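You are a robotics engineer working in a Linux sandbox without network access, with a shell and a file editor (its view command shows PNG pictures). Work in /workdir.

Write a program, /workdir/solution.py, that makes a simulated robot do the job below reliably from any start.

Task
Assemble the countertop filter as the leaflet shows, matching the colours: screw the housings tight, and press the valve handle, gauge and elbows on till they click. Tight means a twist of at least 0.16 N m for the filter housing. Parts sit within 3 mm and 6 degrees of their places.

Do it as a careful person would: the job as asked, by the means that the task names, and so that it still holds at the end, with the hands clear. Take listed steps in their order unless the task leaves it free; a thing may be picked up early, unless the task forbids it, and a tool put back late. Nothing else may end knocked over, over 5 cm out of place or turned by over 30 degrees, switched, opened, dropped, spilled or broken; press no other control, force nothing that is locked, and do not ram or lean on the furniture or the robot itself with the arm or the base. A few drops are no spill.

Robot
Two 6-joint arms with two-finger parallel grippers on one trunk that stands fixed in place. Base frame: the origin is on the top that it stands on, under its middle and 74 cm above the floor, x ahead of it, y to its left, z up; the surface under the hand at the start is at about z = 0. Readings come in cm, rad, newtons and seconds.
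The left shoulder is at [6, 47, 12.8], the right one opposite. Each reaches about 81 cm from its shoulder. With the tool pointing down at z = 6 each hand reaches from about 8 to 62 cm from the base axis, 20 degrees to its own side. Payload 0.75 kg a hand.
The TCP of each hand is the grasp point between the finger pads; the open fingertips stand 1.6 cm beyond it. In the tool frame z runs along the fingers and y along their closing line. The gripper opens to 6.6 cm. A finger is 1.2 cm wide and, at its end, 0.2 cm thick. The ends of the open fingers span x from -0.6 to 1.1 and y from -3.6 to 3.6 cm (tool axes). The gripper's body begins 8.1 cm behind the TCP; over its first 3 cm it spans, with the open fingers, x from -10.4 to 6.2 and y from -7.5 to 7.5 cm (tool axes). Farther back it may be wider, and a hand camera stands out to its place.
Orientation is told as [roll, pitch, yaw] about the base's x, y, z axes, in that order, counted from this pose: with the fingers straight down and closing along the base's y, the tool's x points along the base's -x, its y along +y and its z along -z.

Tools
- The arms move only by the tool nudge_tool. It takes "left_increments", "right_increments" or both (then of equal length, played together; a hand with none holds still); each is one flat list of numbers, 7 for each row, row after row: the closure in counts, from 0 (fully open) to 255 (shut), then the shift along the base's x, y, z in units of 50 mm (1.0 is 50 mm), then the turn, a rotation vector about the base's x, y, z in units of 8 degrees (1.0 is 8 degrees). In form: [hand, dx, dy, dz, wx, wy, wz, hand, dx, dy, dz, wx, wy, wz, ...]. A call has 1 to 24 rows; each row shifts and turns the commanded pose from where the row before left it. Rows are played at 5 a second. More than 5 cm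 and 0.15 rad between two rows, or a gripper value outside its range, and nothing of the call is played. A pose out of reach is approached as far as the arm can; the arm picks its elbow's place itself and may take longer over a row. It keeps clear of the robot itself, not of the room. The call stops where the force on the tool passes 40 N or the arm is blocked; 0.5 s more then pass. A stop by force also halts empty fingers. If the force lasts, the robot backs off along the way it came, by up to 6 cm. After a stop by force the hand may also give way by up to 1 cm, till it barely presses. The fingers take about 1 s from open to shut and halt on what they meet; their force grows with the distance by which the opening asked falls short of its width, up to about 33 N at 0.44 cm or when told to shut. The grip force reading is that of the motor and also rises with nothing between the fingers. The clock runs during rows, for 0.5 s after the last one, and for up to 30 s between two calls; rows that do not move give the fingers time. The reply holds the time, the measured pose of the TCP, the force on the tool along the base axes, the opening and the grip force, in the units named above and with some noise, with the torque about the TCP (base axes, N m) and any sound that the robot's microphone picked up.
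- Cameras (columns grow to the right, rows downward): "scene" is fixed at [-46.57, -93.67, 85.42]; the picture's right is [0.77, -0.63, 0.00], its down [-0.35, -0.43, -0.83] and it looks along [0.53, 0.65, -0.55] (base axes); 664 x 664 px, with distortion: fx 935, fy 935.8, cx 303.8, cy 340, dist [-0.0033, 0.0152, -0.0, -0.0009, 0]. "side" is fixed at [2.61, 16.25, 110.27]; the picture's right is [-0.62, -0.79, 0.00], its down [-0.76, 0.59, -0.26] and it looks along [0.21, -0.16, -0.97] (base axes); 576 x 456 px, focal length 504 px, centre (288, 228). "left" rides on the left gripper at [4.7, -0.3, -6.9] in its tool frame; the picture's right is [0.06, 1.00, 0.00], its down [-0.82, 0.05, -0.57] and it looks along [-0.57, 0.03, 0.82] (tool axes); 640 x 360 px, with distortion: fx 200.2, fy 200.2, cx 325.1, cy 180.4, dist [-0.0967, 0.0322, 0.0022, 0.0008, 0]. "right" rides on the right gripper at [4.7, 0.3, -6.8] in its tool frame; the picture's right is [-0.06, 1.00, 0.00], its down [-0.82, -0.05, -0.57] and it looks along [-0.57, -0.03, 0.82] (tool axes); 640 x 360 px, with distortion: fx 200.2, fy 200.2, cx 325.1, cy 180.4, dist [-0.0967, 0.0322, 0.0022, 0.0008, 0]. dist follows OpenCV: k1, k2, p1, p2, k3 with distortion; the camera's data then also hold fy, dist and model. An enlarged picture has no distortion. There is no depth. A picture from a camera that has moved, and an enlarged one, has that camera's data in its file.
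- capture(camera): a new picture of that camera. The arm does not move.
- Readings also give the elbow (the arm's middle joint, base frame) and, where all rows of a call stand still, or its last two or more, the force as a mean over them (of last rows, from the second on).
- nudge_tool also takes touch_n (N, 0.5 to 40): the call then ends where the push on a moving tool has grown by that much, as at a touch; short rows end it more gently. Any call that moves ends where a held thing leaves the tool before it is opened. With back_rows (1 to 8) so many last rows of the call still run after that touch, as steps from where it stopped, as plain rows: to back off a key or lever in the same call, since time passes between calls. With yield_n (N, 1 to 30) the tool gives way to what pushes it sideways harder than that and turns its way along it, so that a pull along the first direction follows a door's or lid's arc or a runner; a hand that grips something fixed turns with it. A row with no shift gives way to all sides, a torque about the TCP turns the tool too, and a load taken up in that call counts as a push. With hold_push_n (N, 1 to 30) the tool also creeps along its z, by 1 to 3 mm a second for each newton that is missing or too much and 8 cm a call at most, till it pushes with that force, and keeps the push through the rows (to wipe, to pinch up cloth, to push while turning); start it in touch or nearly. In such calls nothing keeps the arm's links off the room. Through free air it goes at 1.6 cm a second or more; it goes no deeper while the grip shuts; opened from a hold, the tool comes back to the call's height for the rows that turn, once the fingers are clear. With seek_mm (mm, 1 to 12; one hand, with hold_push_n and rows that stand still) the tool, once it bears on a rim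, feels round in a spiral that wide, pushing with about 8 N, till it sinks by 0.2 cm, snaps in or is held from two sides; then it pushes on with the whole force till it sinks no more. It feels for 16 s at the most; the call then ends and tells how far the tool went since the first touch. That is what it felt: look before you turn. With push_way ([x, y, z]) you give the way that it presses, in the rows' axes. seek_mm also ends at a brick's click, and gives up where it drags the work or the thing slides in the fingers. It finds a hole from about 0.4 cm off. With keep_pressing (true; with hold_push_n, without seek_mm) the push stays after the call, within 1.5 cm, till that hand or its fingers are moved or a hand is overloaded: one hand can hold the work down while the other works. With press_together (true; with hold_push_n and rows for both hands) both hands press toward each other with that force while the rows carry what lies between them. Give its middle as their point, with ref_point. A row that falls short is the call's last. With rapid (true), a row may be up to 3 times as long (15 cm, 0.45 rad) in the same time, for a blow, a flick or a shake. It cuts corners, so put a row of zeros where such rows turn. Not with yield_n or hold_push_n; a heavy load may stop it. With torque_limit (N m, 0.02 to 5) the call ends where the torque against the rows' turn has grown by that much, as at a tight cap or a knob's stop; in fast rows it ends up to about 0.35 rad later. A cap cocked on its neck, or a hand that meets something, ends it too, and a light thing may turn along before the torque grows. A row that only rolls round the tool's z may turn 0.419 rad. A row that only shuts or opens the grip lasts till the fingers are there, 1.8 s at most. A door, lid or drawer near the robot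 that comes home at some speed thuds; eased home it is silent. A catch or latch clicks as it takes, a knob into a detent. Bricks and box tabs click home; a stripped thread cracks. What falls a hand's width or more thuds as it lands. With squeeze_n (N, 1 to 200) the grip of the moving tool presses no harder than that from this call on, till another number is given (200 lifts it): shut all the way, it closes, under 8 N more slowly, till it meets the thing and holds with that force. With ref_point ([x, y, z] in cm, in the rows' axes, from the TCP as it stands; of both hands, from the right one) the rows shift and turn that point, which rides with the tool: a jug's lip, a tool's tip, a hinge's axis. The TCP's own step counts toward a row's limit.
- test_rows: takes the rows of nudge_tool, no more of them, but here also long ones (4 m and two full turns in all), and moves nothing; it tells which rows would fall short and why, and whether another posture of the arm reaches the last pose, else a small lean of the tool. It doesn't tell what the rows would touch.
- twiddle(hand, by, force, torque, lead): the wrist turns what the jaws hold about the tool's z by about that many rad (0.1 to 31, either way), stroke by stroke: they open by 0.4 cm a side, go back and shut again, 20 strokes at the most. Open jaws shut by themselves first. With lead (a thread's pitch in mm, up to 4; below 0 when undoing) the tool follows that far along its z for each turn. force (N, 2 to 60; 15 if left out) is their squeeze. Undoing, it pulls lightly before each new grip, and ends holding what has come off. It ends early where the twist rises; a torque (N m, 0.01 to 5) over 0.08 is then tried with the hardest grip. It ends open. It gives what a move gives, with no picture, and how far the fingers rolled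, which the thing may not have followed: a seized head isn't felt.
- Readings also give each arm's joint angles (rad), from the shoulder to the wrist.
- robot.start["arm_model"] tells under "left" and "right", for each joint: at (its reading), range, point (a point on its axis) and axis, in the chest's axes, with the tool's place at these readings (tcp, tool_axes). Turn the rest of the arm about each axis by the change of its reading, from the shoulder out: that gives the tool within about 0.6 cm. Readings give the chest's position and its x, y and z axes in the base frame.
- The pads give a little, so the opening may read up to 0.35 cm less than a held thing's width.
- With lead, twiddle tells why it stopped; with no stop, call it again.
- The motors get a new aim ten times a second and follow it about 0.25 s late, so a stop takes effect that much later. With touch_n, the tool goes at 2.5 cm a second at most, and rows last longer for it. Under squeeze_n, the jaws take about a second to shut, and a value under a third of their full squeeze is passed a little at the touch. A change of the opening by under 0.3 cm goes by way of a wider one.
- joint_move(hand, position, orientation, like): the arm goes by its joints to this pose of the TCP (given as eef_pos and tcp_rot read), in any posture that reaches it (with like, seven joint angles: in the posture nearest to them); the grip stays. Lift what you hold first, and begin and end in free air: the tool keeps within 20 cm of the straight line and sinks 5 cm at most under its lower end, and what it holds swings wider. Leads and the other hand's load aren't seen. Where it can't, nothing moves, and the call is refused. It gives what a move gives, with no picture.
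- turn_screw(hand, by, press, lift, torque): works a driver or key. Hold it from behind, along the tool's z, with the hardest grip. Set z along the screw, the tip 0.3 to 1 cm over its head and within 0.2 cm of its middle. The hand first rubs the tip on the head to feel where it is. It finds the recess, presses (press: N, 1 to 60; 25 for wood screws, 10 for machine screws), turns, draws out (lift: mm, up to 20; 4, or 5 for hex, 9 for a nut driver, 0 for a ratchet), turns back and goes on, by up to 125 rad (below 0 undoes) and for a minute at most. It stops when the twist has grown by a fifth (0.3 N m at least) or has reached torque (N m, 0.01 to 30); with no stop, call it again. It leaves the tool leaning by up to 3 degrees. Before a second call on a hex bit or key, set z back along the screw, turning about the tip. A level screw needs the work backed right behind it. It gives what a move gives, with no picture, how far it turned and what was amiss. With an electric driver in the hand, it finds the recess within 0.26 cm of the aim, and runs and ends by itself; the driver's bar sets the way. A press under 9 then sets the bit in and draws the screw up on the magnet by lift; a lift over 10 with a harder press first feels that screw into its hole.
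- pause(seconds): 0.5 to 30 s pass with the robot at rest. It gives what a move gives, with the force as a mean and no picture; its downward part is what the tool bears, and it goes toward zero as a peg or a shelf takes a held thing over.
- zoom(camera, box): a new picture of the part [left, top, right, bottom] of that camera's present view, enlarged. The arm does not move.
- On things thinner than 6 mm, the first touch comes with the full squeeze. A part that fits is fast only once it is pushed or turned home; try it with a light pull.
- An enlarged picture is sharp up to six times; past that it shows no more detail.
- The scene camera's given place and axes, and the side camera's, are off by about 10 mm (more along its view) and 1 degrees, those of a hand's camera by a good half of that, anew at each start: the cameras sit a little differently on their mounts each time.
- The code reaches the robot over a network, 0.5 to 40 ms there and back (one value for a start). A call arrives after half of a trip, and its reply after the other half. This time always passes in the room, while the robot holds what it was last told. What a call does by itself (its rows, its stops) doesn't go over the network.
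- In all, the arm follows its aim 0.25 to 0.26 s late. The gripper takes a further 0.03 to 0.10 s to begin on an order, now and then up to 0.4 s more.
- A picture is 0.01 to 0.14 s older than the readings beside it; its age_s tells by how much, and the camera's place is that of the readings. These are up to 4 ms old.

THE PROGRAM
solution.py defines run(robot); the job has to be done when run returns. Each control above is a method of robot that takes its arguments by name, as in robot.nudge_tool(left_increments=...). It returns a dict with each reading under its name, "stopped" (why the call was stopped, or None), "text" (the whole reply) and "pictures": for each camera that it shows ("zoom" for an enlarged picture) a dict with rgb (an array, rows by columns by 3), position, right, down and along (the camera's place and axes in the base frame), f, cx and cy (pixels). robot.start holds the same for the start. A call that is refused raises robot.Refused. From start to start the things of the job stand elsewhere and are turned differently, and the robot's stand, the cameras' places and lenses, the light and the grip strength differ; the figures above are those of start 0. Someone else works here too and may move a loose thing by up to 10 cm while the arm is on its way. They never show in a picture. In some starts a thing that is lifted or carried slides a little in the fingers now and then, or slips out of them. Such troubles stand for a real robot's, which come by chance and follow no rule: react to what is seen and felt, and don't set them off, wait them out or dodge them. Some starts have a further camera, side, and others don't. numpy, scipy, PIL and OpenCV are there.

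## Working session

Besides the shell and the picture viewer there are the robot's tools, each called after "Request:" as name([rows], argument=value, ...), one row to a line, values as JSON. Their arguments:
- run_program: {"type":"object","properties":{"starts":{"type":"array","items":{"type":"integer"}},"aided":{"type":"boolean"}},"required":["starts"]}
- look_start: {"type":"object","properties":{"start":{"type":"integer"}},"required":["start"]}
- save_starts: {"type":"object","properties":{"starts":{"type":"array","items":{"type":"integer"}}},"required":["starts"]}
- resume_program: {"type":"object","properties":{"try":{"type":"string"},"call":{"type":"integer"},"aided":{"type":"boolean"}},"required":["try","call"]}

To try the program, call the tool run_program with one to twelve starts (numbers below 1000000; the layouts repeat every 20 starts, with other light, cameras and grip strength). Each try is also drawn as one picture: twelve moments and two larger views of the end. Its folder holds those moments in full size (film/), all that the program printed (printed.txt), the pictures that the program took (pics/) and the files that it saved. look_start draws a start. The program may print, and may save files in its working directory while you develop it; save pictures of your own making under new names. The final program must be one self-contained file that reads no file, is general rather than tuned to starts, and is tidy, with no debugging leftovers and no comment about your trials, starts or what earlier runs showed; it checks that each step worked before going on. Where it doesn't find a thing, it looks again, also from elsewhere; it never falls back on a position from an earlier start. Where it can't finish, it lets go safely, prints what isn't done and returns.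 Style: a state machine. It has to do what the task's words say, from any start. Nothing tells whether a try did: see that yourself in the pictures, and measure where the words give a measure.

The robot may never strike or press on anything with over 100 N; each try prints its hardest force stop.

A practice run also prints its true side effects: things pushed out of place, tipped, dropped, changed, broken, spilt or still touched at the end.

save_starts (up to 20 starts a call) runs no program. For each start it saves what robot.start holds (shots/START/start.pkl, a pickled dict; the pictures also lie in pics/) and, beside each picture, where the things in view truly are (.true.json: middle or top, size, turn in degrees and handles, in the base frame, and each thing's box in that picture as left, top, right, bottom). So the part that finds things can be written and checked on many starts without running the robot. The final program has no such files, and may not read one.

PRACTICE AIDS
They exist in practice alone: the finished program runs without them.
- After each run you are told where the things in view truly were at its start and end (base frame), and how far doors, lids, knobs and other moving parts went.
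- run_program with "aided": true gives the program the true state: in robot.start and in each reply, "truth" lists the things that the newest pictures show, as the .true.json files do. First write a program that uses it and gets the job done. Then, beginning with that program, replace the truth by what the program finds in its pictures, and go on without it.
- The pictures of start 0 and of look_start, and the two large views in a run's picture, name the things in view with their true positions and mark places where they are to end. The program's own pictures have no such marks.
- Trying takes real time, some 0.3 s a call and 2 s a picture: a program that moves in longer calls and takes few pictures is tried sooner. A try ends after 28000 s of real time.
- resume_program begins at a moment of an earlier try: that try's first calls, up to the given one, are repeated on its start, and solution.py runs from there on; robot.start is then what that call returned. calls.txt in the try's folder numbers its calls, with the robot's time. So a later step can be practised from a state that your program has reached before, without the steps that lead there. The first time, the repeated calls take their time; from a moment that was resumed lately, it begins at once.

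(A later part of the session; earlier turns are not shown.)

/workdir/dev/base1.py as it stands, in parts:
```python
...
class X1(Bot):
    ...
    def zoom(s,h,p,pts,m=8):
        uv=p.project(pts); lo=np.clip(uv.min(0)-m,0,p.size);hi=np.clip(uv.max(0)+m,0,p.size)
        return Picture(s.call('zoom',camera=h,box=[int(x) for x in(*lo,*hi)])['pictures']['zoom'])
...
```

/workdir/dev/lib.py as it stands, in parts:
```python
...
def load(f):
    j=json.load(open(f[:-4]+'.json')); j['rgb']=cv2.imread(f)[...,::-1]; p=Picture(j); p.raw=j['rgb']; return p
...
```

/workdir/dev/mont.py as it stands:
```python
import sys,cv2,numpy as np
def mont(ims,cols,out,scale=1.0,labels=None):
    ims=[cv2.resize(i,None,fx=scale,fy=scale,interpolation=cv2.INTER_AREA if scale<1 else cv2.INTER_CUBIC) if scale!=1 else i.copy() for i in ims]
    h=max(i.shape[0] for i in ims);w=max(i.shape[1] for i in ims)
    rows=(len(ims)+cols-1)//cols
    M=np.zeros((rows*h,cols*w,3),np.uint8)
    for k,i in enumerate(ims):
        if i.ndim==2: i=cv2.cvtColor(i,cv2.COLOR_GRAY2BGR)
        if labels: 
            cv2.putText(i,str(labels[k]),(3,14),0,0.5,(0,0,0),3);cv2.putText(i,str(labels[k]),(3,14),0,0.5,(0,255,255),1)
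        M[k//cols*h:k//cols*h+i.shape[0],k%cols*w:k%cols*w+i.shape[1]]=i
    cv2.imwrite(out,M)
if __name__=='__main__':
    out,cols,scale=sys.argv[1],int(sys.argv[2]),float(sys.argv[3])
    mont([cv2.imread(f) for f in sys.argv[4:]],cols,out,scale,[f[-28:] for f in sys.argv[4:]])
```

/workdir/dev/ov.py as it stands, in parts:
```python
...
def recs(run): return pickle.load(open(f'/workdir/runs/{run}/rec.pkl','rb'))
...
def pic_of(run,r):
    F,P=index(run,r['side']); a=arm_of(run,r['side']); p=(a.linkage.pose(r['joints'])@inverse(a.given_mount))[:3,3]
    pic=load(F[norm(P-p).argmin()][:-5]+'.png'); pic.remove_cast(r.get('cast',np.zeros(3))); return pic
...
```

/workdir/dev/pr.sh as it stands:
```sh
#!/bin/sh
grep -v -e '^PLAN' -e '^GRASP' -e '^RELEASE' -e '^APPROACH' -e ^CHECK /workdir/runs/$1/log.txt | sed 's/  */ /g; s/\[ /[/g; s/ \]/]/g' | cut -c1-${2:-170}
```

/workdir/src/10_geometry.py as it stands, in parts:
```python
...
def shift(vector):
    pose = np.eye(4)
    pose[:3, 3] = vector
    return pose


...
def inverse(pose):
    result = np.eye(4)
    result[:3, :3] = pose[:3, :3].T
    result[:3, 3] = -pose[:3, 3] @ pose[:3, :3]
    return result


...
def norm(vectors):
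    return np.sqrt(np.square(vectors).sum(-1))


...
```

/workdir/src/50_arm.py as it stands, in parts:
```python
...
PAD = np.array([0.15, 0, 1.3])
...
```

```bash
cd /workdir/dev; python3 ov.py 023_start1 z 409 464 468 514; cd ..; dev/pr.sh 023_start2 | grep -B9 -A14 -e 'left the tool; the commanded pose is now the measured one$' | cut -c1-150 | head -70
```

```text
 98 sight [0.05 -0.1 0.1] tilt[-0.2 0.2] yaw 104.8 sh 0.88 foot 0.94/416 d 0.015 Fz 10 TRUE [0. -0. 0.] yaw 165.0
 101 seated [-0.02 -0.01 0.15] tilt[-0.1 0.1] yaw -0.1 sh 0.91 foot 0.94/424 pad [0.16 -0.16 11.37] TRUE [0. 0.1 0.] yaw 165.0
 plan right w 5.4 lean -10 eff 1.9=0.3+1.6 from [36.2 -39.6 0.3] to SEAT[40.8 -3.9 3.]
 104 part [36.15 -39.45 0.41] tilt[0.1 0.1] yaw -58.2 sh 0.80 miss [-0.84 -0.24 6.2]
 106 part [36.21 -39.43 0.41] tilt[0. 0.2] yaw -55.9 sh 0.83 miss [-0.46 -0.13 3.5]
 108 part [36.25 -39.44 0.43] tilt[-0. 0.3] yaw -57.1 sh 0.76 miss [-0.18 -0.07 0.13]
 110 part [36.27 -39.44 0.4] tilt[-0.1 0.2] yaw -57.2 sh 0.78 miss [0.04 0.05 0.03]
 ! 112 stopped in row 5 (right hand): the held thing left the tool; the commanded pose is now the measured one None ['stopped in row 5 (right hand): t
 112 held w 0.0 dev [0.04 -0. 0.03][-1.3 0.6 0.1] sh 0.78
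housing of the sediment cartridge, grasp: stopped in row 5 (right hand): the held thing left the tool; the commanded pose is now the measured one
RECOVER housing of the sediment cartridge call 112 t 190 real 337
SEARCH housing of the sediment cartridge call 115 t 195 real 340
 identify [35.89 -39.67 4.9] -> [35.89 -39.63 5.04] tilt 0 sh 0.79 8s
 identify [33.35 -25.6 3.08] -> [32.74 -25.37 2.75] tilt 92 sh 0.33 7s
 plan right w 5.4 lean -10 eff 1.9=0.2+1.6 from [35.9 -39.6 0.4] to SEAT[40.8 -3.9 3.]
 121 part [35.94 -39.65 0.42] tilt[-0.2 0.1] yaw 2.0 sh 0.81 miss [-0.84 -0.05 6.23]
 123 part [35.96 -39.67 0.37] tilt[-0.3 0.3] yaw -1.6 sh 0.85 miss [-0.53 -0.01 3.61]
 125 part [36.01 -39.67 0.39] tilt[-0.3 0.3] yaw -3.6 sh 0.83 miss [0.07 0.04 -0.11]
 128 held w 5.32 dev [0.05 0.01 -0.15][-0.1 -0.5 1.9] sh 0.87
INSERT housing of the sediment cartridge call 128 t 223 real 392
 130 sight [-0.23 0.05 11.16] tilt[-0.4 -0.2] yaw 75.5 sh 0.74 foot 0.84/260 d 0.043 Fz -4 TRUE [-0.3 0. 11.2] yaw 121.0
 132 sight [-0.09 0.04 9.24] tilt[-1.1 -0.4] yaw 75.3 sh 0.73 foot 0.82/280 d 0.039 Fz 2 TRUE [-0.2 -0.1 9.2] yaw 121.0
 134 sight [-0.07 0.08 2.8] tilt[-1.2 -0.3] yaw 75.0 sh 0.60 foot 0.84/326 d 0.025 Fz -0 TRUE [-0.2 -0.1 2.8] yaw 120.0
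 136 sight [-0.02 -0.17 1.94] tilt[-1.4 0.1] yaw 75.1 sh 0.66 foot 0.85/318 d 0.027 Fz 1 TRUE [-0.2 -0.3 1.9] yaw 120.0
--
TIGHTEN housing of the carbon cartridge call 283 t 543 real 933
 twist 0.37 F [-0.2 0.1 1.] turned 27.5 fast True
 288 seated [0.02 0.01 -0.13] tilt[-0.4 0.] yaw -0.4 sh 0.78 foot 0.79/357 pad [-0.13 0.11 12.49] TRUE [0. 0. 0.] yaw -53.0
 plan right w 5.4 lean 0 eff 0.6=0.0+0.6 from [44.6 -24. -0.1] to SEAT[23.1 -3.8 3.]
 290 part [44.52 -24.16 -0.01] tilt[-0.4 0.4] yaw -10.5 sh 0.82 miss [0.05 -0.13 6.22]
 292 part [44.54 -24.14 0.01] tilt[-0.4 0.4] yaw -10.0 sh 0.85 miss [0.14 0.03 3.52]
 294 part [44.58 -24.12 0.05] tilt[-0.2 0.3] yaw -8.5 sh 0.80 miss [-0.05 0.02 -0.13]
 ! 296 stopped in row 5 (right hand): the held thing left the tool; the commanded pose is now the measured one None ['stopped in row 5 (right hand): t
 296 held w 0.0 dev [-0.05 0. -0.13][0.1 0.6 -1.6] sh 0.80
housing of the ceramic cartridge, grasp: stopped in row 5 (right hand): the held thing left the tool; the commanded pose is now the measured one
RECOVER housing of the ceramic cartridge call 296 t 565 real 962
SEARCH housing of the ceramic cartridge call 299 t 569 real 967
 identify [44.48 -24.27 4.65] -> [44.5 -24.24 4.63] tilt 0 sh 0.86 4s
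 identify [36.63 -8.13 3.17] -> [36.55 -6.26 3.02] tilt 91 sh 0.46 4s
 identify [41.47 -8.1 4.93] -> [42.21 -7.23 4.9] tilt 178 sh 0.42 4s
 plan right w 5.4 lean 0 eff 0.6=0.0+0.6 from [44.5 -24.2 -0.] to SEAT[23.1 -3.8 3.]
 306 part [44.53 -24.32 0.03] tilt[-0.4 0.3] yaw 4.8 sh 0.84 miss [-0.06 -0. 6.28]
 308 part [44.55 -24.29 0.02] tilt[-0.4 0.2] yaw 6.0 sh 0.86 miss [0.07 0.13 3.63]
 310 part [44.56 -24.3 0.07] tilt[-0.3 0.3] yaw 5.3 sh 0.83 miss [-0.08 0.03 -0.23]
 312 part [44.59 -24.3 0.04] tilt[-0.2 0.4] yaw 3.7 sh 0.81 miss [0.07 -0.01 0.11]
 315 held w 5.24 dev [0.11 0.01 0.23][0.3 0.8 1.7] sh 0.82
INSERT housing of the ceramic cartridge call 315 t 594 real 1004
 317 sight [0.26 -0.34 11.21] tilt[-0.1 0.2] yaw -164.9 sh 0.74 foot 0.55/135 d 0.043 Fz 2 TRUE [0.2 -0.2 11.3] yaw -63.0
 319 sight [-0.08 0.03 9.41] tilt[-0.3 0.3] yaw -164.8 sh 0.73 foot 0.58/152 d 0.039 Fz 0 TRUE [-0.1 0.2 9.5] yaw -63.0
```

View /workdir/v/a.png

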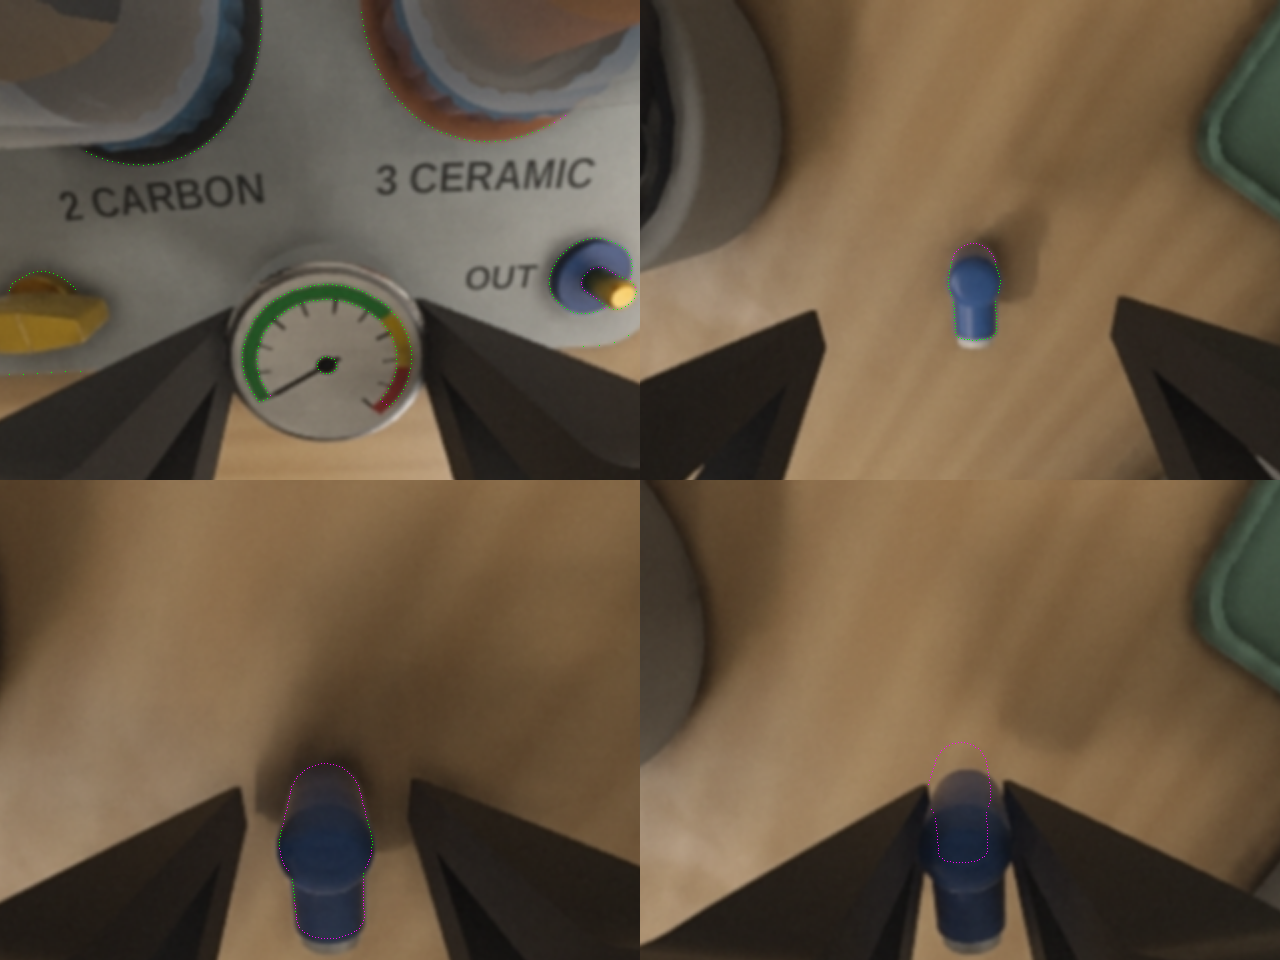

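```bash
cd /workdir; dev/pr.sh 023_start2 | sed -n '/INSERT red elbow/,/INSERT blue/p' | grep -v ' part '| cut -c1-150; echo; dev/pr.sh 023_start8 | grep -B7 -A4 'valve handle, grasp' | cut -c1-190; echo;  dev/pr.sh 023_start7 | sed -n '/valve handle, set_down/,$p' | grep -v sight | cut -c1-150
```

```text
INSERT red elbow call 596 t 997 real 1641
 598 sight [-0.27 0.5 4.61] tilt[-0.9 -0.4] yaw 0.1 sh 0.87 foot 0.59/139 d 0.034 Fz -1 TRUE [-0.38 0.52 4.6] yaw 0.0
 600 sight [0.01 0.18 2.72] tilt[-0.3 -0.3] yaw -0.4 sh 0.91 foot 0.62/113 d 0.038 Fz 0 TRUE [-0.05 0.24 2.7] yaw -1.0
 602 sight [-0.11 0.21 2.85] tilt[0.1 -0.8] yaw -0.3 sh 0.93 foot 0.60/111 d 0.036 Fz 1 TRUE [-0.15 0.24 2.8] yaw -1.0
 604 sight [-0.11 0.12 2.8] tilt[0.4 -0.6] yaw -0.3 sh 0.93 foot 0.24/53 d 0.042 Fz 1 TRUE [-0.14 0.14 2.7] yaw -1.0
 606 sight [-0.06 0.07 2.5] tilt[0.3 -0.5] yaw -0.1 sh 0.92 foot 0.62/116 d 0.038 Fz 0 TRUE [-0.13 0.04 2.4] yaw -1.0
 608 sight [-0.02 0.06 2.57] tilt[0. -0.6] yaw -0.1 sh 0.95 foot 0.60/112 d 0.039 Fz -0 TRUE [-0.13 0.04 2.5] yaw -1.0
 610 sight [-0.02 0.5 0.94] tilt[0.7 -0.] yaw 1.4 sh 0.63 foot 0.62/90 d 0.046 Fz 7 TRUE [-0.12 0.54 0.9] yaw 4.0
 612 sight [-0.01 0.48 0.92] tilt[-0.2 0.4] yaw 1.0 sh 0.66 foot 0.62/91 d 0.045 Fz 8 TRUE [-0.09 0.44 0.8] yaw 2.0
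 614 sight [-0.03 0.5 1.09] tilt[0.5 2.7] yaw 1.5 sh 0.73 foot 0.63/91 d 0.042 Fz 6 TRUE [-0.08 0.44 0.8] yaw 1.0
RECOVER red elbow call 614 t 1018 real 1694
REROUTE red elbow call 614 t 1018 real 1694
INSERT red elbow call 616 t 1021 real 1701
 618 sight [-0.37 -0.11 4.39] tilt[-0.8 1.8] yaw -0.2 sh 0.87 foot 0.63/142 d 0.033 Fz 1 TRUE [-0.41 -0.19 4.1] yaw -1.0
 620 sight [-0.07 0.04 2.91] tilt[0.2 1.8] yaw -0.7 sh 0.88 foot 0.61/124 d 0.033 Fz -1 TRUE [-0.12 -0.06 2.7] yaw -1.0
 622 sight [-0.11 -0.04 2.17] tilt[-0.4 0.9] yaw -0.2 sh 0.89 foot 0.63/127 d 0.029 Fz 0 TRUE [-0.23 -0.07 2.] yaw 0.0
 624 sight [0.08 -0.1 2.23] tilt[-0.9 1.8] yaw 0.0 sh 0.87 foot 0.62/123 d 0.033 Fz -2 TRUE [-0.02 -0.15 2.] yaw 0.0
 626 sight [-0.17 -0.08 2.04] tilt[-0. 0.4] yaw 0.1 sh 0.87 foot 0.62/124 d 0.030 Fz 0 TRUE [-0.23 -0.07 1.8] yaw 0.0
 628 sight [0.05 0.08 2.3] tilt[-1.1 -0.1] yaw -0.2 sh 0.89 foot 0.58/117 d 0.032 Fz -1 TRUE [-0.04 0.05 2.2] yaw 0.0
 630 sight [0.04 0.03 2.18] tilt[-0.6 0.2] yaw -0.3 sh 0.88 foot 0.59/117 d 0.034 Fz 0 TRUE [-0.04 0.05 2.] yaw 0.0
 632 sight [0.03 0.12 0.66] tilt[-0.7 0.4] yaw -0.3 sh 0.95 foot 0.58/96 d 0.053 Fz 3 TRUE [-0.04 0.15 0.6] yaw -1.0
PRESS red elbow call 632 t 1035 real 1735
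 ! 633 None snap ['heard: snap']
 twist 0.00 F [0.6 -0.5 1.9] turned 0.0 fast True
 637 seated [-0.02 0.01 -0.03] tilt[-0.1 0.1] yaw -0.5 sh 0.84 foot 0.62/159 pad [-0.32 0.19 7.16] TRUE [-0.04 0.15 0.5] yaw -1.0
 plan left w 1.7 lean -10 eff 2.7=0.3+2.4 from [18.6 28.3 0.2] to SEAT[19.8 5.6 3.5]
 649 held w 1.63 dev [0.01 0.01 -0.2][0.1 0.3 -1.] sh 0.48
INSERT blue elbow call 649 t 1059 real 1772

 330 part [22.62 -42.75 0.41] tilt[0.9 0.5] yaw 114.9 sh 0.83 miss [-1.61 0.24 4.2]
 332 part [22.7 -42.7 0.26] tilt[1.3 1.1] yaw -65.4 sh 0.96 miss [-0.55 -0.05 1.93]
 334 part [22.67 -42.7 0.2] tilt[1.5 1.2] yaw -65.4 sh 0.97 miss [-0.14 0.02 0.59]
 336 part [22.68 -42.69 0.19] tilt[1.4 1.2] yaw -65.4 sh 0.97 miss [-0.14 0.02 0.59]
 338 part [22.68 -42.69 0.19] tilt[1.4 1.1] yaw -65.3 sh 0.97 miss [-0.14 0.01 0.59]
 ! 339 stopped in row 1 (right hand): the force on the tool passed its limit at 40 N (the readings are from after the stop); the commanded pose is now the measured one No
 339 held w 6.26 dev [-0.14 -0. 0.59][0.1 0.8 -0.1] sh 0.97
valve handle, grasp: stopped in row 1 (right hand): the force on the tool passed its limit at 40 N (the readings are from after the stop); the commanded pose is now the m
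RECOVER valve handle call 339 t 671 real 1116
SEARCH valve handle call 342 t 674 real 1120
 identify [22.39 -42.41 1.] -> [22.45 -42.33 1.13] tilt 2 sh 0.92 3s
 plan right w 4.4 lean -17 eff 2.6=1.0+1.6 from [22.5 -42.3 0.3] to SEAT[42.7 -12.6 3.5]
--
 349 part [22.62 -42.24 0.3] tilt[-1.2 -1.] yaw -67.0 sh 0.89 miss [-0.12 0.07 1.35]
 351 part [22.57 -42.26 0.29] tilt[0.3 0.3] yaw -67.3 sh 0.97 miss [-0.43 -0.01 1.87]
 353 part [22.59 -42.26 0.24] tilt[0.4 0.8] yaw -67.2 sh 0.97 miss [-0.11 0.06 0.54]
 355 part [22.58 -42.27 0.2] tilt[0.5 1.2] yaw -67.4 sh 0.97 miss [-0.12 0.04 0.55]
 357 part [22.58 -42.26 0.19] tilt[0.5 1.6] yaw -67.4 sh 0.97 miss [-0.12 0.04 0.55]
 ! 358 stopped in row 1 (right hand): the force on the tool passed its limit at 40 N (the readings are from after the stop); the commanded pose is now the measured one No
 358 held w 5.66 dev [-0.12 0. 0.55][1.3 1.3 0.8] sh 0.97
valve handle, grasp: stopped in row 1 (right hand): the force on the tool passed its limit at 40 N (the readings are from after the stop); the commanded pose is now the m
RECOVER valve handle call 358 t 690 real 1147
SEARCH valve handle call 361 t 693 real 1151
 identify [21.93 -41.07 0.97] -> [22.01 -41.01 1.14] tilt 2 sh 0.97 3s
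 plan right w 4.4 lean -17 eff 2.6=0.9+1.6 from [22. -41. 0.3] to SEAT[42.7 -12.6 3.5]

valve handle, set_down: stopped in row 1 (right hand): the held thing left the tool; the commanded pose is now the measured one
RECOVER valve handle call 332 t 632 real 1083
SEARCH valve handle call 335 t 636 real 1087
 identify [7.7 -9.86 0.92] -> [7.65 -9.8 0.5] tilt 2 sh 0.97 3s
 plan left w 4.4 lean 0 eff 2.8=0.9+1.9 from [7.7 -9.8 -0.3] to SEAT[35. 4.7 3.5]
 342 part [7.78 -10.31 -0.19] tilt[0.4 -2.7] yaw -2.1 sh 0.96 miss [-0.58 0.31 3.83]
 344 part [7.78 -10.29 -0.15] tilt[-0.2 -2.8] yaw 178.3 sh 0.96 miss [0.01 -0.25 1.85]
 346 part [7.77 -10.24 -0.09] tilt[-0.9 -3.5] yaw 178.5 sh 0.87 miss [0.03 -0.02 -0.18]
 349 held w 4.28 dev [0.04 -0. -0.18][-1.5 2.2 -0.3] sh 0.95
INSERT valve handle call 349 t 661 real 1120
 ! 358 None snap ['heard: snap']
PRESS valve handle call 359 t 672 real 1143
 twist 0.02 F [-3.5 2.6 -2.4] turned 0.0 fast True
 363 seated [0.01 0.01 -0.01] tilt[-0.1 0.6] yaw -0.3 sh 0.93 foot 0.81/256 pad [0.03 0.04 5.25] TRUE [-0.05 -0.06 0.5] yaw 0.0
 plan left w 4.0 lean -10 eff 1.5=0.6+0.9 from [20.6 38.8 0.2] to SEAT[26.2 5.6 3.5]
 366 part [20.61 38.82 0.18] tilt[-0.1 0.1] yaw 118.6 sh 0.15 miss [-0.66 0.04 4.73]
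gauge, approach: the part isn't where it was
RECOVER gauge call 366 t 684 real 1163
SEARCH gauge call 368 t 688 real 1166
 identify [27.8 43.71 1.59] -> [28.05 44.04 1.01] tilt 0 sh 0.91 3s
 plan left w 4.0 lean -5 eff 1.2=0.2+1.1 from [28. 44. -0.3] to SEAT[26.2 5.6 3.5]
 373 part [27.96 43.86 -0.15] tilt[0.1 -0.2] yaw 93.6 sh 0.96 miss [-0.16 0.02 4.65]
 plan left w 4.0 lean -5 eff 1.2=0.1+1.1 from [28. 43.9 -0.2] to SEAT[26.2 5.6 3.5]
 375 part [28. 43.81 -0.16] tilt[0.2 -0.1] yaw 93.0 sh 0.96 miss [-0.32 -0.1 4.71]
 377 part [28. 43.78 -0.07] tilt[0.3 0.1] yaw 93.4 sh 0.95 miss [-0.02 0.05 1.9]
 379 part [28.01 43.78 -0.03] tilt[0.4 0.1] yaw 93.8 sh 0.97 miss [0.04 -0.06 -0.03]
 382 held w 0.98 dev [0.04 -0. -0.03][0.4 0.3 -0.5] sh 0.97
gauge, grasp: the part isn't between the fingers
RECOVER gauge call 382 t 708 real 1196
SEARCH gauge call 384 t 712 real 1199
 identify [18.29 10.97 1.56] -> [18.02 11.19 1.43] tilt 3 sh 0.15 2s
 identify [36.71 7.91 1.59] -> [35.35 8.3 1.53] tilt 9 sh 0.00 2s
 identify [26.67 9.16 1.56] -> [27.09 8.81 1.48] tilt 5 sh 0.00 1s
 identify [20.02 7.1 4.35] -> [20.32 7.1 4.34] tilt 0 sh 0.00 2s
 identify [15.68 1.4 4.37] -> [15.63 1.5 4.3] tilt 1 sh 0.06 1s
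gauge, search: there is no clear way
RECOVER gauge call 405 t 743 real 1243
SEARCH gauge call 407 t 746 real 1246
 identify [18.28 10.89 1.61] -> [18.04 11.52 1.54] tilt 0 sh 0.18 2s
 identify [40.83 3.24 4.37] -> [41.41 3.32 4.53] tilt 4 sh 0.11 2s
 identify [36.85 7.89 1.6] -> [34.88 7.77 1.48] tilt 6 sh 0.00 2s
 identify [24.34 0.04 4.31] -> [25.43 -0.34 4.47] tilt 0 sh 0.19 2s
 identify [19.95 7.1 4.33] -> [19.92 7.12 4.51] tilt 5 sh 0.00 1s
gauge, search: there is no clear way
FINISH gauge call 428 t 781 real 1295
Not done: gauge, red elbow, blue elbow
```

```bash
cd /workdir/dev; cat > mv.py <<'E'
import pickle,sys,numpy as np
for run in sys.argv[1:]:
    R=pickle.load(open(f'/workdir/runs/{run}/rec.pkl','rb')); last=None
    for r in R:
        F=[t for t in r['truth'] if t['name']=='filter foot']
        if F:
            p=np.r_[F[0]['centre'][:2],F[0]['yaw']]
            if last is not None and (np.abs(p-last)[:2].max()>0.15 or 1.5<abs(p-last)[2]<350): print(run,ln,'->',r['n'],r['kind'],r['what'],(p-last).round(1))
            last=p; ln=r['n']
E
python3 mv.py 023_start1 023_start2 023_start7 023_start8; python3 ov.py 023_start8 332 336 023_start2 608 610
```

```text
023_start2 424 -> 449 filter housing check [-3.00e-01  1.40e+00  3.55e+02]
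023_start8 219 -> 246 filter housing check [-0.8 -1.7  3. ]
```

View /workdir/v/a.png

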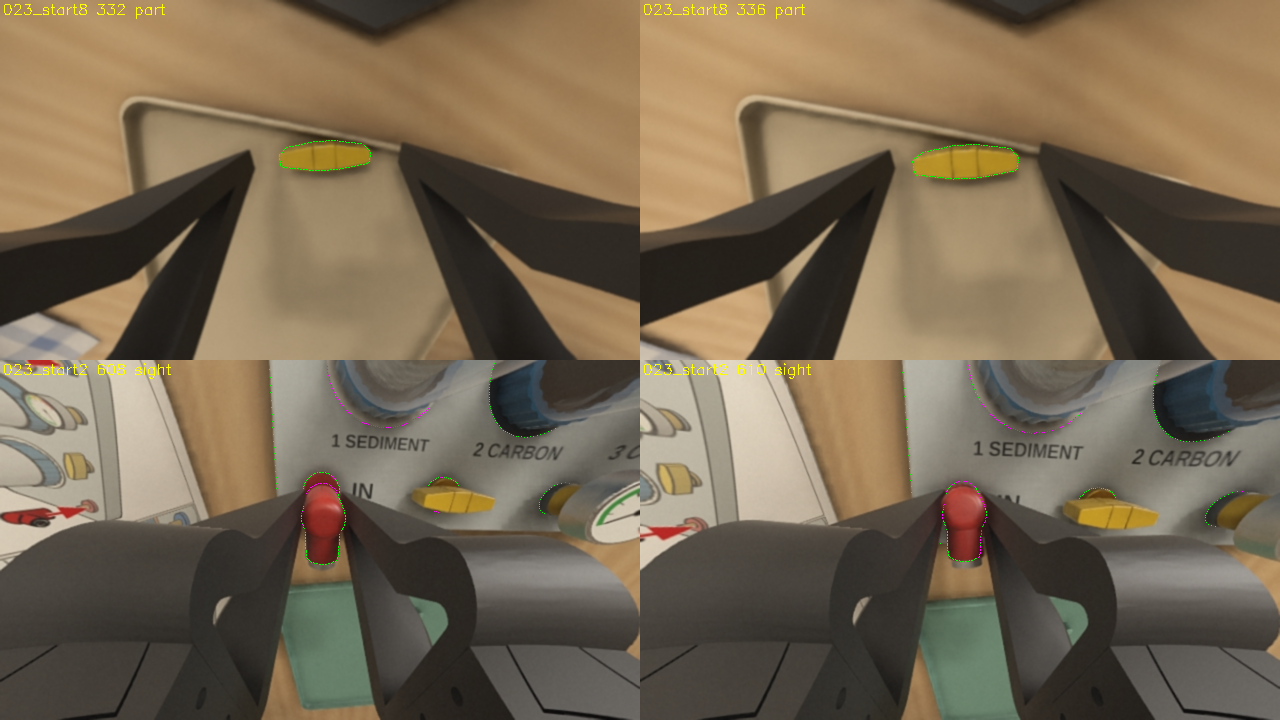

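```bash
cd /workdir; dev/pr.sh 023_start2 | sed -n '/^ 424 /,/^ 449 /p' | cut -c1-150; echo; dev/pr.sh 023_start8 | sed -n '/^ 219 /,/^ 246 /p' | cut -c1-150; for r in 1 2 7 8; do echo == $r;  dev/pr.sh 023_start$r | grep -B2 -A1 -e '^TIGHTEN' | grep -v '^--' | sed 's/the commanded.*//; s/housing of the//; s/stopped in//' | cut -c1-70 | paste - - - -; grep stroke runs/023_start$r/log.txt | paste -s; done
```

```text
 424 seated [-0. -0.01 -0.01] tilt[-0.3 0.] yaw 0.4 sh 0.45 foot 0.90/189 pad [-0.12 -0.05 7.24] TRUE [0. 0.1 0.1] yaw -34.0
 ! 427 stopped in row 18 (right hand): the held thing left the tool; the commanded pose is now the measured one None ['stopped in row 18 (right hand):
 twist 0.07 F [0.9 0.8 1.7] turned 33.0 fast False
TIGHTEN housing of the ceramic cartridge call 427 t 770 real 1298
 twist 0.17 F [-2.1 -6.5 0.4] turned 33.0 fast False
STRADDLE housing of the ceramic cartridge call 447 t 790 real 1329
 449 seated [-0.02 0.01 -0.17] tilt[0. -0.4] yaw 0.4 sh 0.70 foot 0.58/153 pad [-1.01 1.97 12.56] TRUE [0. -0.12 0.] yaw -59.0

 219 seated [0. 0.02 0.04] tilt[-0.3 0.] yaw -0.7 sh 0.66 foot 0.80/285 pad [-0.05 0.23 6.97] TRUE [0.01 0.04 0.1] yaw 7.0
 ! 223 stopped in row 20 (right hand): the held thing left the tool; the commanded pose is now the measured one None ['stopped in row 20 (right hand):
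 twist 0.01 F [0.1 -0.3 1.] turned 22.0 fast False
TIGHTEN housing of the carbon cartridge call 223 t 468 real 812
 twist 0.04 F [0.7 2.1 0.3] turned 22.0 fast False
STRADDLE housing of the carbon cartridge call 243 t 488 real 840
 246 seated [-0.04 -0.01 -0.15] tilt[0.1 -0.1] yaw -0.4 sh 0.68 foot 0.66/252 pad [1.69 -0.66 12.61] TRUE [-0.03 -0.08 0.] yaw -124.0
== 1
 ! 182  row 8 (right hand): the torque grew by the amount asked; 	 twist 0.36 F [-4.3 -4.9 0.5] turned 20.9 fast False	TIGHTEN  sediment cartridge call 182 t 363 real 623	 twist 0.39 F [1.6 3.5 4.8] turned 20.9 fast True
 ! 239  row 16 (right hand): the torque grew by the amount asked; 	 twist 0.06 F [-0.8 -0.6 2.6] turned 16.5 fast False	TIGHTEN  carbon cartridge call 239 t 479 real 837	 twist 0.05 F [3.7 2.6 1.4] turned 16.5 fast False
 ! 276  row 4 (right hand): the torque grew by the amount asked; 	 twist 0.38 F [-0.9 0.9 3.] turned 27.5 fast False	TIGHTEN  carbon cartridge call 276 t 540 real 934	 twist 0.37 F [0.6 0.3 0.2] turned 27.5 fast True
 ! 339  row 22 (right hand): the torque grew by the amount asked; 	 twist 0.35 F [-2. -2.6 2.] turned 22.0 fast False	TIGHTEN  ceramic cartridge call 339 t 671 real 1146	 twist 0.37 F [-1.6 -3.5 1.5] turned 22.0 fast True
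   stroke right 5.2 lean 0	   stroke right 5.5 lean 0	   stroke right 5.5 lean 0	   stroke right 5.5 lean 0
== 2
 ! 182  row 23 (right hand): the torque grew by the amount asked; 	 twist 0.38 F [-2.2 -0.7 0.7] turned 22.0 fast False	TIGHTEN  sediment cartridge call 182 t 352 real 603	 twist 0.36 F [-2.9 -1.7 -0.6] turned 22.0 fast True
 ! 254  row 5 (right hand): the torque grew by the amount asked; 	 twist 0.08 F [-0.7 -0.5 0.4] turned 22.0 fast False	TIGHTEN  carbon cartridge call 254 t 510 real 875	 twist 0.12 F [1.4 1.4 3.1] turned 22.0 fast False
 ! 283  row 15 (right hand): the torque grew by the amount asked; 	 twist 0.36 F [0. -0.9 1.3] turned 27.5 fast False	TIGHTEN  carbon cartridge call 283 t 543 real 933	 twist 0.37 F [-0.2 0.1 1.] turned 27.5 fast True
 ! 353  row 9 (right hand): the torque grew by the amount asked; 	 twist 0.08 F [-0.2 0.6 1.5] turned 11.0 fast False	TIGHTEN  ceramic cartridge call 353 t 658 real 1104	 twist 0.09 F [-0.4 -0.5 2.6] turned 11.0 fast False
 ! 390  row 6 (right hand): the torque grew by the amount asked; 	 twist 0.08 F [-0.4 -0.3 2.2] turned 22.0 fast False	TIGHTEN  ceramic cartridge call 390 t 713 real 1203	 twist 0.10 F [0.2 -1.2 0.] turned 22.0 fast False
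 ! 427  row 18 (right hand): the held thing left the tool; 	 twist 0.07 F [0.9 0.8 1.7] turned 33.0 fast False	TIGHTEN  ceramic cartridge call 427 t 770 real 1298	 twist 0.17 F [-2.1 -6.5 0.4] turned 33.0 fast False
 ! 456  row 3 (right hand): the torque grew by the amount asked; 	 twist 0.28 F [-0.1 -1.9 -2.6] turned 38.5 fast False	TIGHTEN  ceramic cartridge call 456 t 805 real 1353	 twist 0.65 F [0.9 2.2 3.7] turned 38.5 fast True
   stroke right 5.5 lean 0	   stroke right 5.5 lean 0	   stroke right 5.5 lean 0	   stroke right 5.5 lean 0	   stroke right 5.5 lean 0	   stroke right 5.5 lean 0	   stroke right 5.5 lean 0
== 7
 ! 151  row 19 (right hand): the torque grew by the amount asked; 	 twist 0.09 F [-3.6 -2.9 -1.4] turned 11.0 fast False	TIGHTEN  sediment cartridge call 151 t 259 real 470	 twist 0.10 F [1.5 1.7 -0.1] turned 11.0 fast False
 185 seated [-0.01 0.04 0.24] tilt[-0.1 -0.1] yaw -0.6 sh 0.79 foot 0.	 twist 0.38 F [1.9 2.9 2.4] turned 22.0 fast False	TIGHTEN  sediment cartridge call 189 t 332 real 592	 twist 0.50 F [3.3 4.1 4.8] turned 22.0 fast True
 ! 249  row 20 (right hand): the torque grew by the amount asked; 	 twist 0.37 F [1. 4. 2.9] turned 22.0 fast False	TIGHTEN  carbon cartridge call 249 t 471 real 837	 twist 0.36 F [-0.4 0.8 -0.3] turned 22.0 fast True
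 ! 314  row 5 (right hand): the torque grew by the amount asked; 	 twist 0.36 F [-0.5 4.1 1.2] turned 20.9 fast False	TIGHTEN  ceramic cartridge call 314 t 610 real 1052	 twist 0.38 F [-1.1 -2.8 0.1] turned 20.9 fast True
   stroke right 5.5 lean 0	   stroke right 5.5 lean 0	   stroke right 5.5 lean 0	   stroke right 5.2 lean 0
== 8
 ! 159  row 20 (left hand): the torque grew by the amount asked; 	 twist 0.35 F [0.6 -0.4 0.9] turned 22.0 fast False	TIGHTEN  ceramic cartridge call 159 t 320 real 543	 twist 0.37 F [-2.9 2.5 0.3] turned 22.0 fast True
 ! 223  row 20 (right hand): the held thing left the tool; 	 twist 0.01 F [0.1 -0.3 1.] turned 22.0 fast False	TIGHTEN  carbon cartridge call 223 t 468 real 812	 twist 0.04 F [0.7 2.1 0.3] turned 22.0 fast False
 ! 253  row 3 (right hand): the torque grew by the amount asked; 	 twist 0.35 F [2.4 2.9 4.6] turned 27.5 fast False	TIGHTEN  carbon cartridge call 253 t 509 real 863	 twist 0.37 F [2.5 3. 3.7] turned 27.5 fast True
 ! 321  row 5 (right hand): the torque grew by the amount asked; 	 twist 0.37 F [-4.1 -2.2 0.9] turned 20.9 fast False	TIGHTEN  sediment cartridge call 321 t 652 real 1086	 twist 0.37 F [-3.8 -3.6 -0.2] turned 20.9 fast True
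   stroke left 5.5 lean 0	   stroke right 5.5 lean 0	   stroke right 5.5 lean 0	   stroke right 5.2 lean 0
```

```bash
cd /workdir; ls runs/002_start0/pics | head -20; cd dev; cat > t24.py <<'E'
from ov import *
run='023_start1'; R=recs(run); ims=[]
for run,n in (('023_start1',468),('023_start1',514),('023_start2',649),('023_start1',429),('023_start2',610)):
    r=min(recs(run),key=lambda r:abs(r['n']-n)); p=pic_of(run,r); L=p.logs[110:250,275:375]; q=(L[...,2]-L[...,0]/2-L[...,1]/2) if 'blue' in r['kind'] else L@[1,-1.5,.5]-0.3
    a=np.uint8(np.clip(p.rgb[110:250,275:375,::-1]*1.6,0,255)); b=cv2.applyColorMap(np.uint8(np.clip((q+0.7)/1.4*255,0,255)),cv2.COLORMAP_JET)
    ims.append(cv2.resize(np.vstack([a,b]),None,fx=3,fy=3,interpolation=cv2.INTER_CUBIC))
    if n==468: print(*[(L[y,52]-[L[y,52,1],0,L[y,52,1]]).round(2) for y in range(20,70,5)])
mont(ims,5,'/workdir/v/a.png')
E
python3 t24.py
```

```text
[ 0.24  4.07 -0.33] [ 0.23  4.   -0.28] [ 0.2   3.81 -0.19] [0.13 3.83 0.  ] [0.08 3.98 0.06] [0.04 3.97 0.12] [-0.02  3.98  0.17] [-0.13  3.9   0.24] [-0.13  3.91  0.26] [-0.25  3.86  0.34]ls: cannot access 'runs/002_start0/pics': No such file or directory
```

View /workdir/v/a.png

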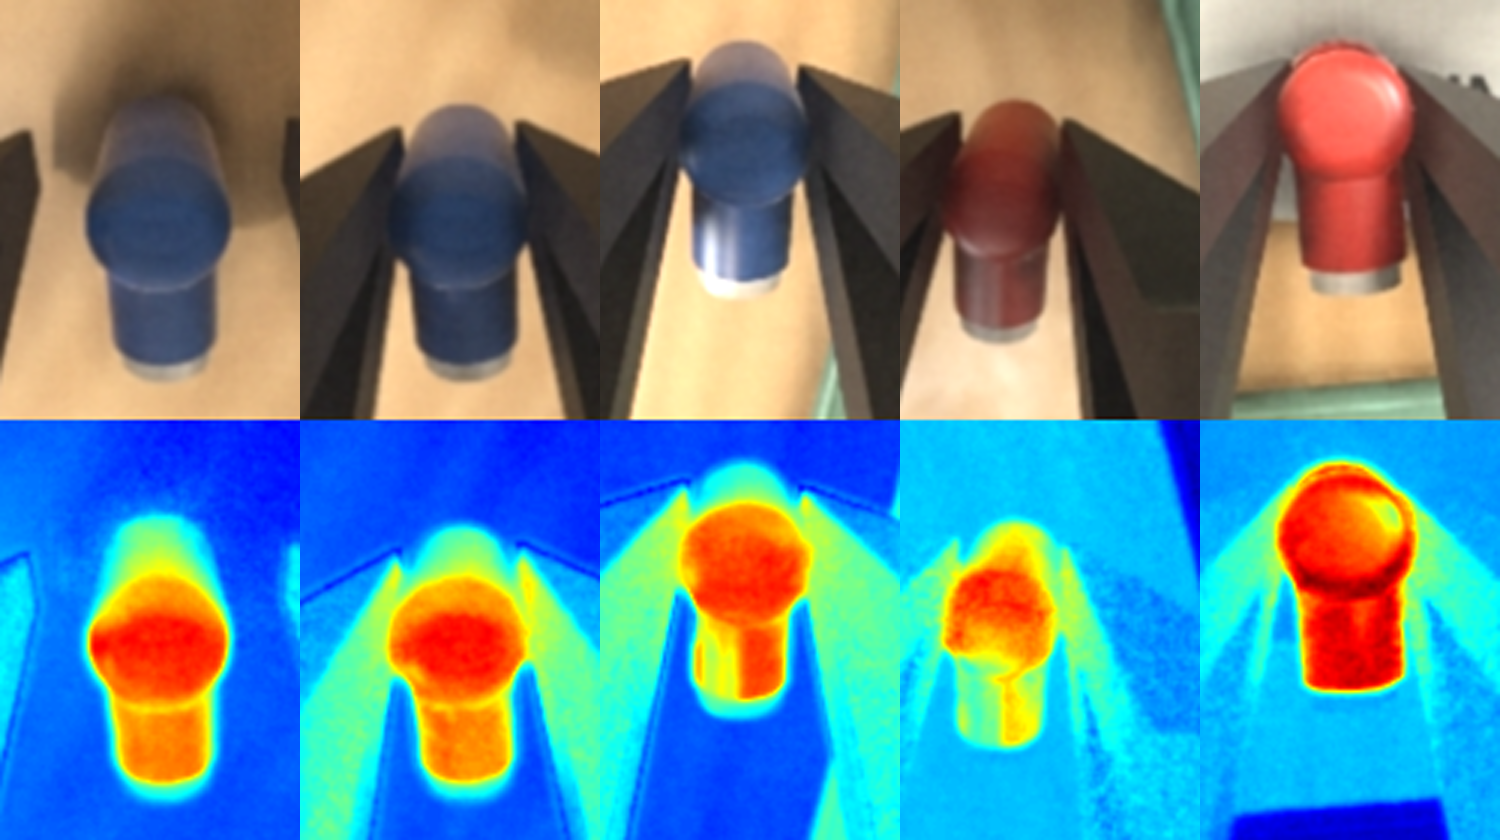

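```bash
cd /workdir/dev; cat > sl.py <<'E'
from ov import *
for run in sys.argv[1:]:
    last=None
    for r in recs(run):
        if r['what'] in('held','sight'):
            h=shift(-PAD)@inverse(r['camera']@r['mount'])@r['part']
            if last is not None:
                d=p6(h@inverse(last))
                if norm(d[:3])>0.15 or norm(d[3:5])>2.5: print(run,r['n'],r['kind'],d.round(1),r['width'])
            last=h
        else: last=None
E
python3 sl.py 023_start1 023_start2 023_start7 023_start8; ls ../pics | head -30; ls ../v
```

```text
023_start2 500 valve handle [ 0.  -0.   0.2  0.2  0.3  0.2] 4.3
023_start2 614 red elbow [ 0.1 -0.  -0.2  0.5 -3.3 -1.9] 1.6
023_start2 618 red elbow [-0.1  0.  -0.  -0.8 -3.2 -0.3] 1.6
023_start7 277 filter housing [-0.  -0.   0.2  0.2  0.7 -0.1] 5.2
023_start8 383 valve handle [-0.1  0.1  0.1  0.1  0.1 -0.4] 4.3
a.png
b.png
m0.png
m1.png
m2.png
m3.png
```

```bash
cd /workdir; ls runs | head -8; ls runs/00[1-4]*/pics | grep zoom.png | head; cd dev; python3 - <<'E'
import glob,cv2
from mont import mont
F=sorted(glob.glob('/workdir/runs/00[1-5]*/pics/*zoom.png'))[:24]; print(F[:24])
ims=[]
for i,f in enumerate(F):
    im=cv2.resize(cv2.imread(f),(260,170)); cv2.putText(im,str(i),(2,14),0,0.5,(0,0,255),1); ims.append(im)
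mont(ims,6,'/workdir/v/a.png')
E
```

```text
002_start15
003_start15
004_start15
005_start13
006_start13
007_start4
008_start4
009_start13
002_zoom.png
003_zoom.png
004_zoom.png
005_zoom.png
006_zoom.png
007_zoom.png
008_zoom.png
009_zoom.png
010_zoom.png
011_zoom.png
['/workdir/runs/002_start15/pics/002_zoom.png', '/workdir/runs/002_start15/pics/003_zoom.png', '/workdir/runs/002_start15/pics/004_zoom.png', '/workdir/runs/002_start15/pics/005_zoom.png', '/workdir/runs/002_start15/pics/006_zoom.png', '/workdir/runs/002_start15/pics/007_zoom.png', '/workdir/runs/002_start15/pics/008_zoom.png', '/workdir/runs/002_start15/pics/009_zoom.png', '/workdir/runs/002_start15/pics/010_zoom.png', '/workdir/runs/002_start15/pics/011_zoom.png', '/workdir/runs/002_start15/pics/012_zoom.png', '/workdir/runs/002_start15/pics/013_zoom.png', '/workdir/runs/002_start15/pics/014_zoom.png', '/workdir/runs/002_start15/pics/015_zoom.png', '/workdir/runs/002_start15/pics/016_zoom.png', '/workdir/runs/002_start15/pics/017_zoom.png', '/workdir/runs/002_start15/pics/018_zoom.png', '/workdir/runs/002_start15/pics/019_zoom.png', '/workdir/runs/002_start15/pics/020_zoom.png', '/workdir/runs/002_start15/pics/021_zoom.png', '/workdir/runs/002_start15/pics/022_zoom.png', '/workdir/runs/002_start15/pics/023_zoom.png', '/workdir/runs/002_start15/pics/024_zoom.png', '/workdir/runs/004_start15/pics/002_zoom.png']
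```

View /workdir/v/a.png

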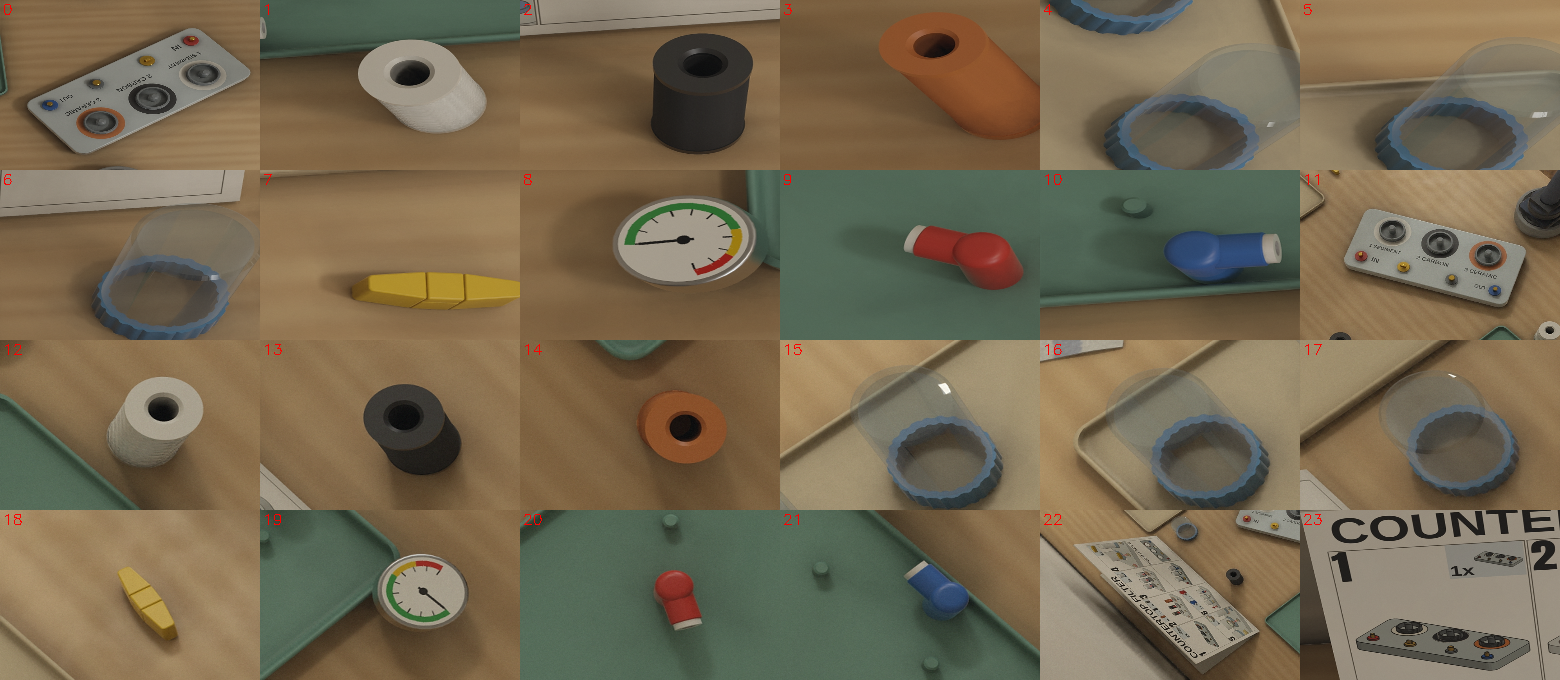

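```bash
cd /workdir/dev; python3 - <<'E'
import glob,cv2
from mont import mont
F=sorted(glob.glob('/workdir/runs/004*/pics/*zoom.png')); print(len(F))
mont([cv2.imread(F[i]) for i in (4,-1)],2,'/workdir/v/a.png')
E
```

```text
13
```

View /workdir/v/a.png

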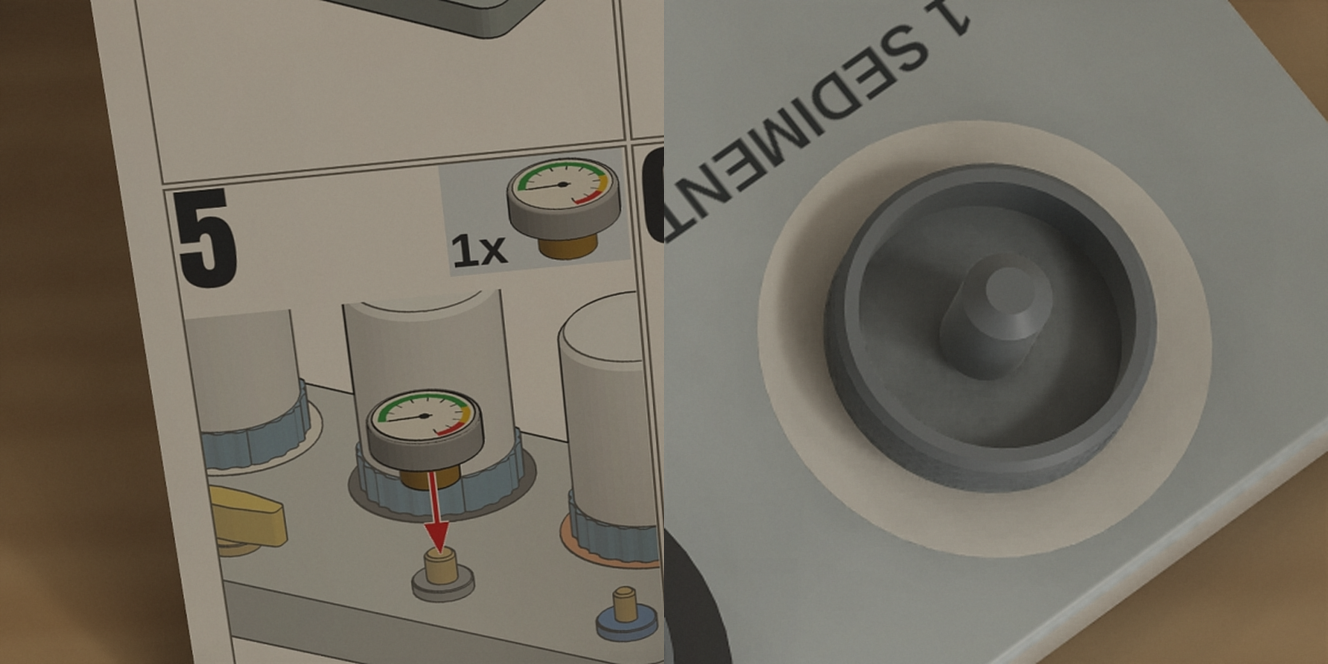

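```bash
cd /workdir/dev; python3 - <<'E'
import glob,cv2
from mont import mont
F=sorted(glob.glob('/workdir/runs/004*/pics/*zoom.png')); print(len(F))
mont([cv2.imread(F[i]) for i in (7,)],1,'/workdir/v/a.png')
E
```

```text
13
```

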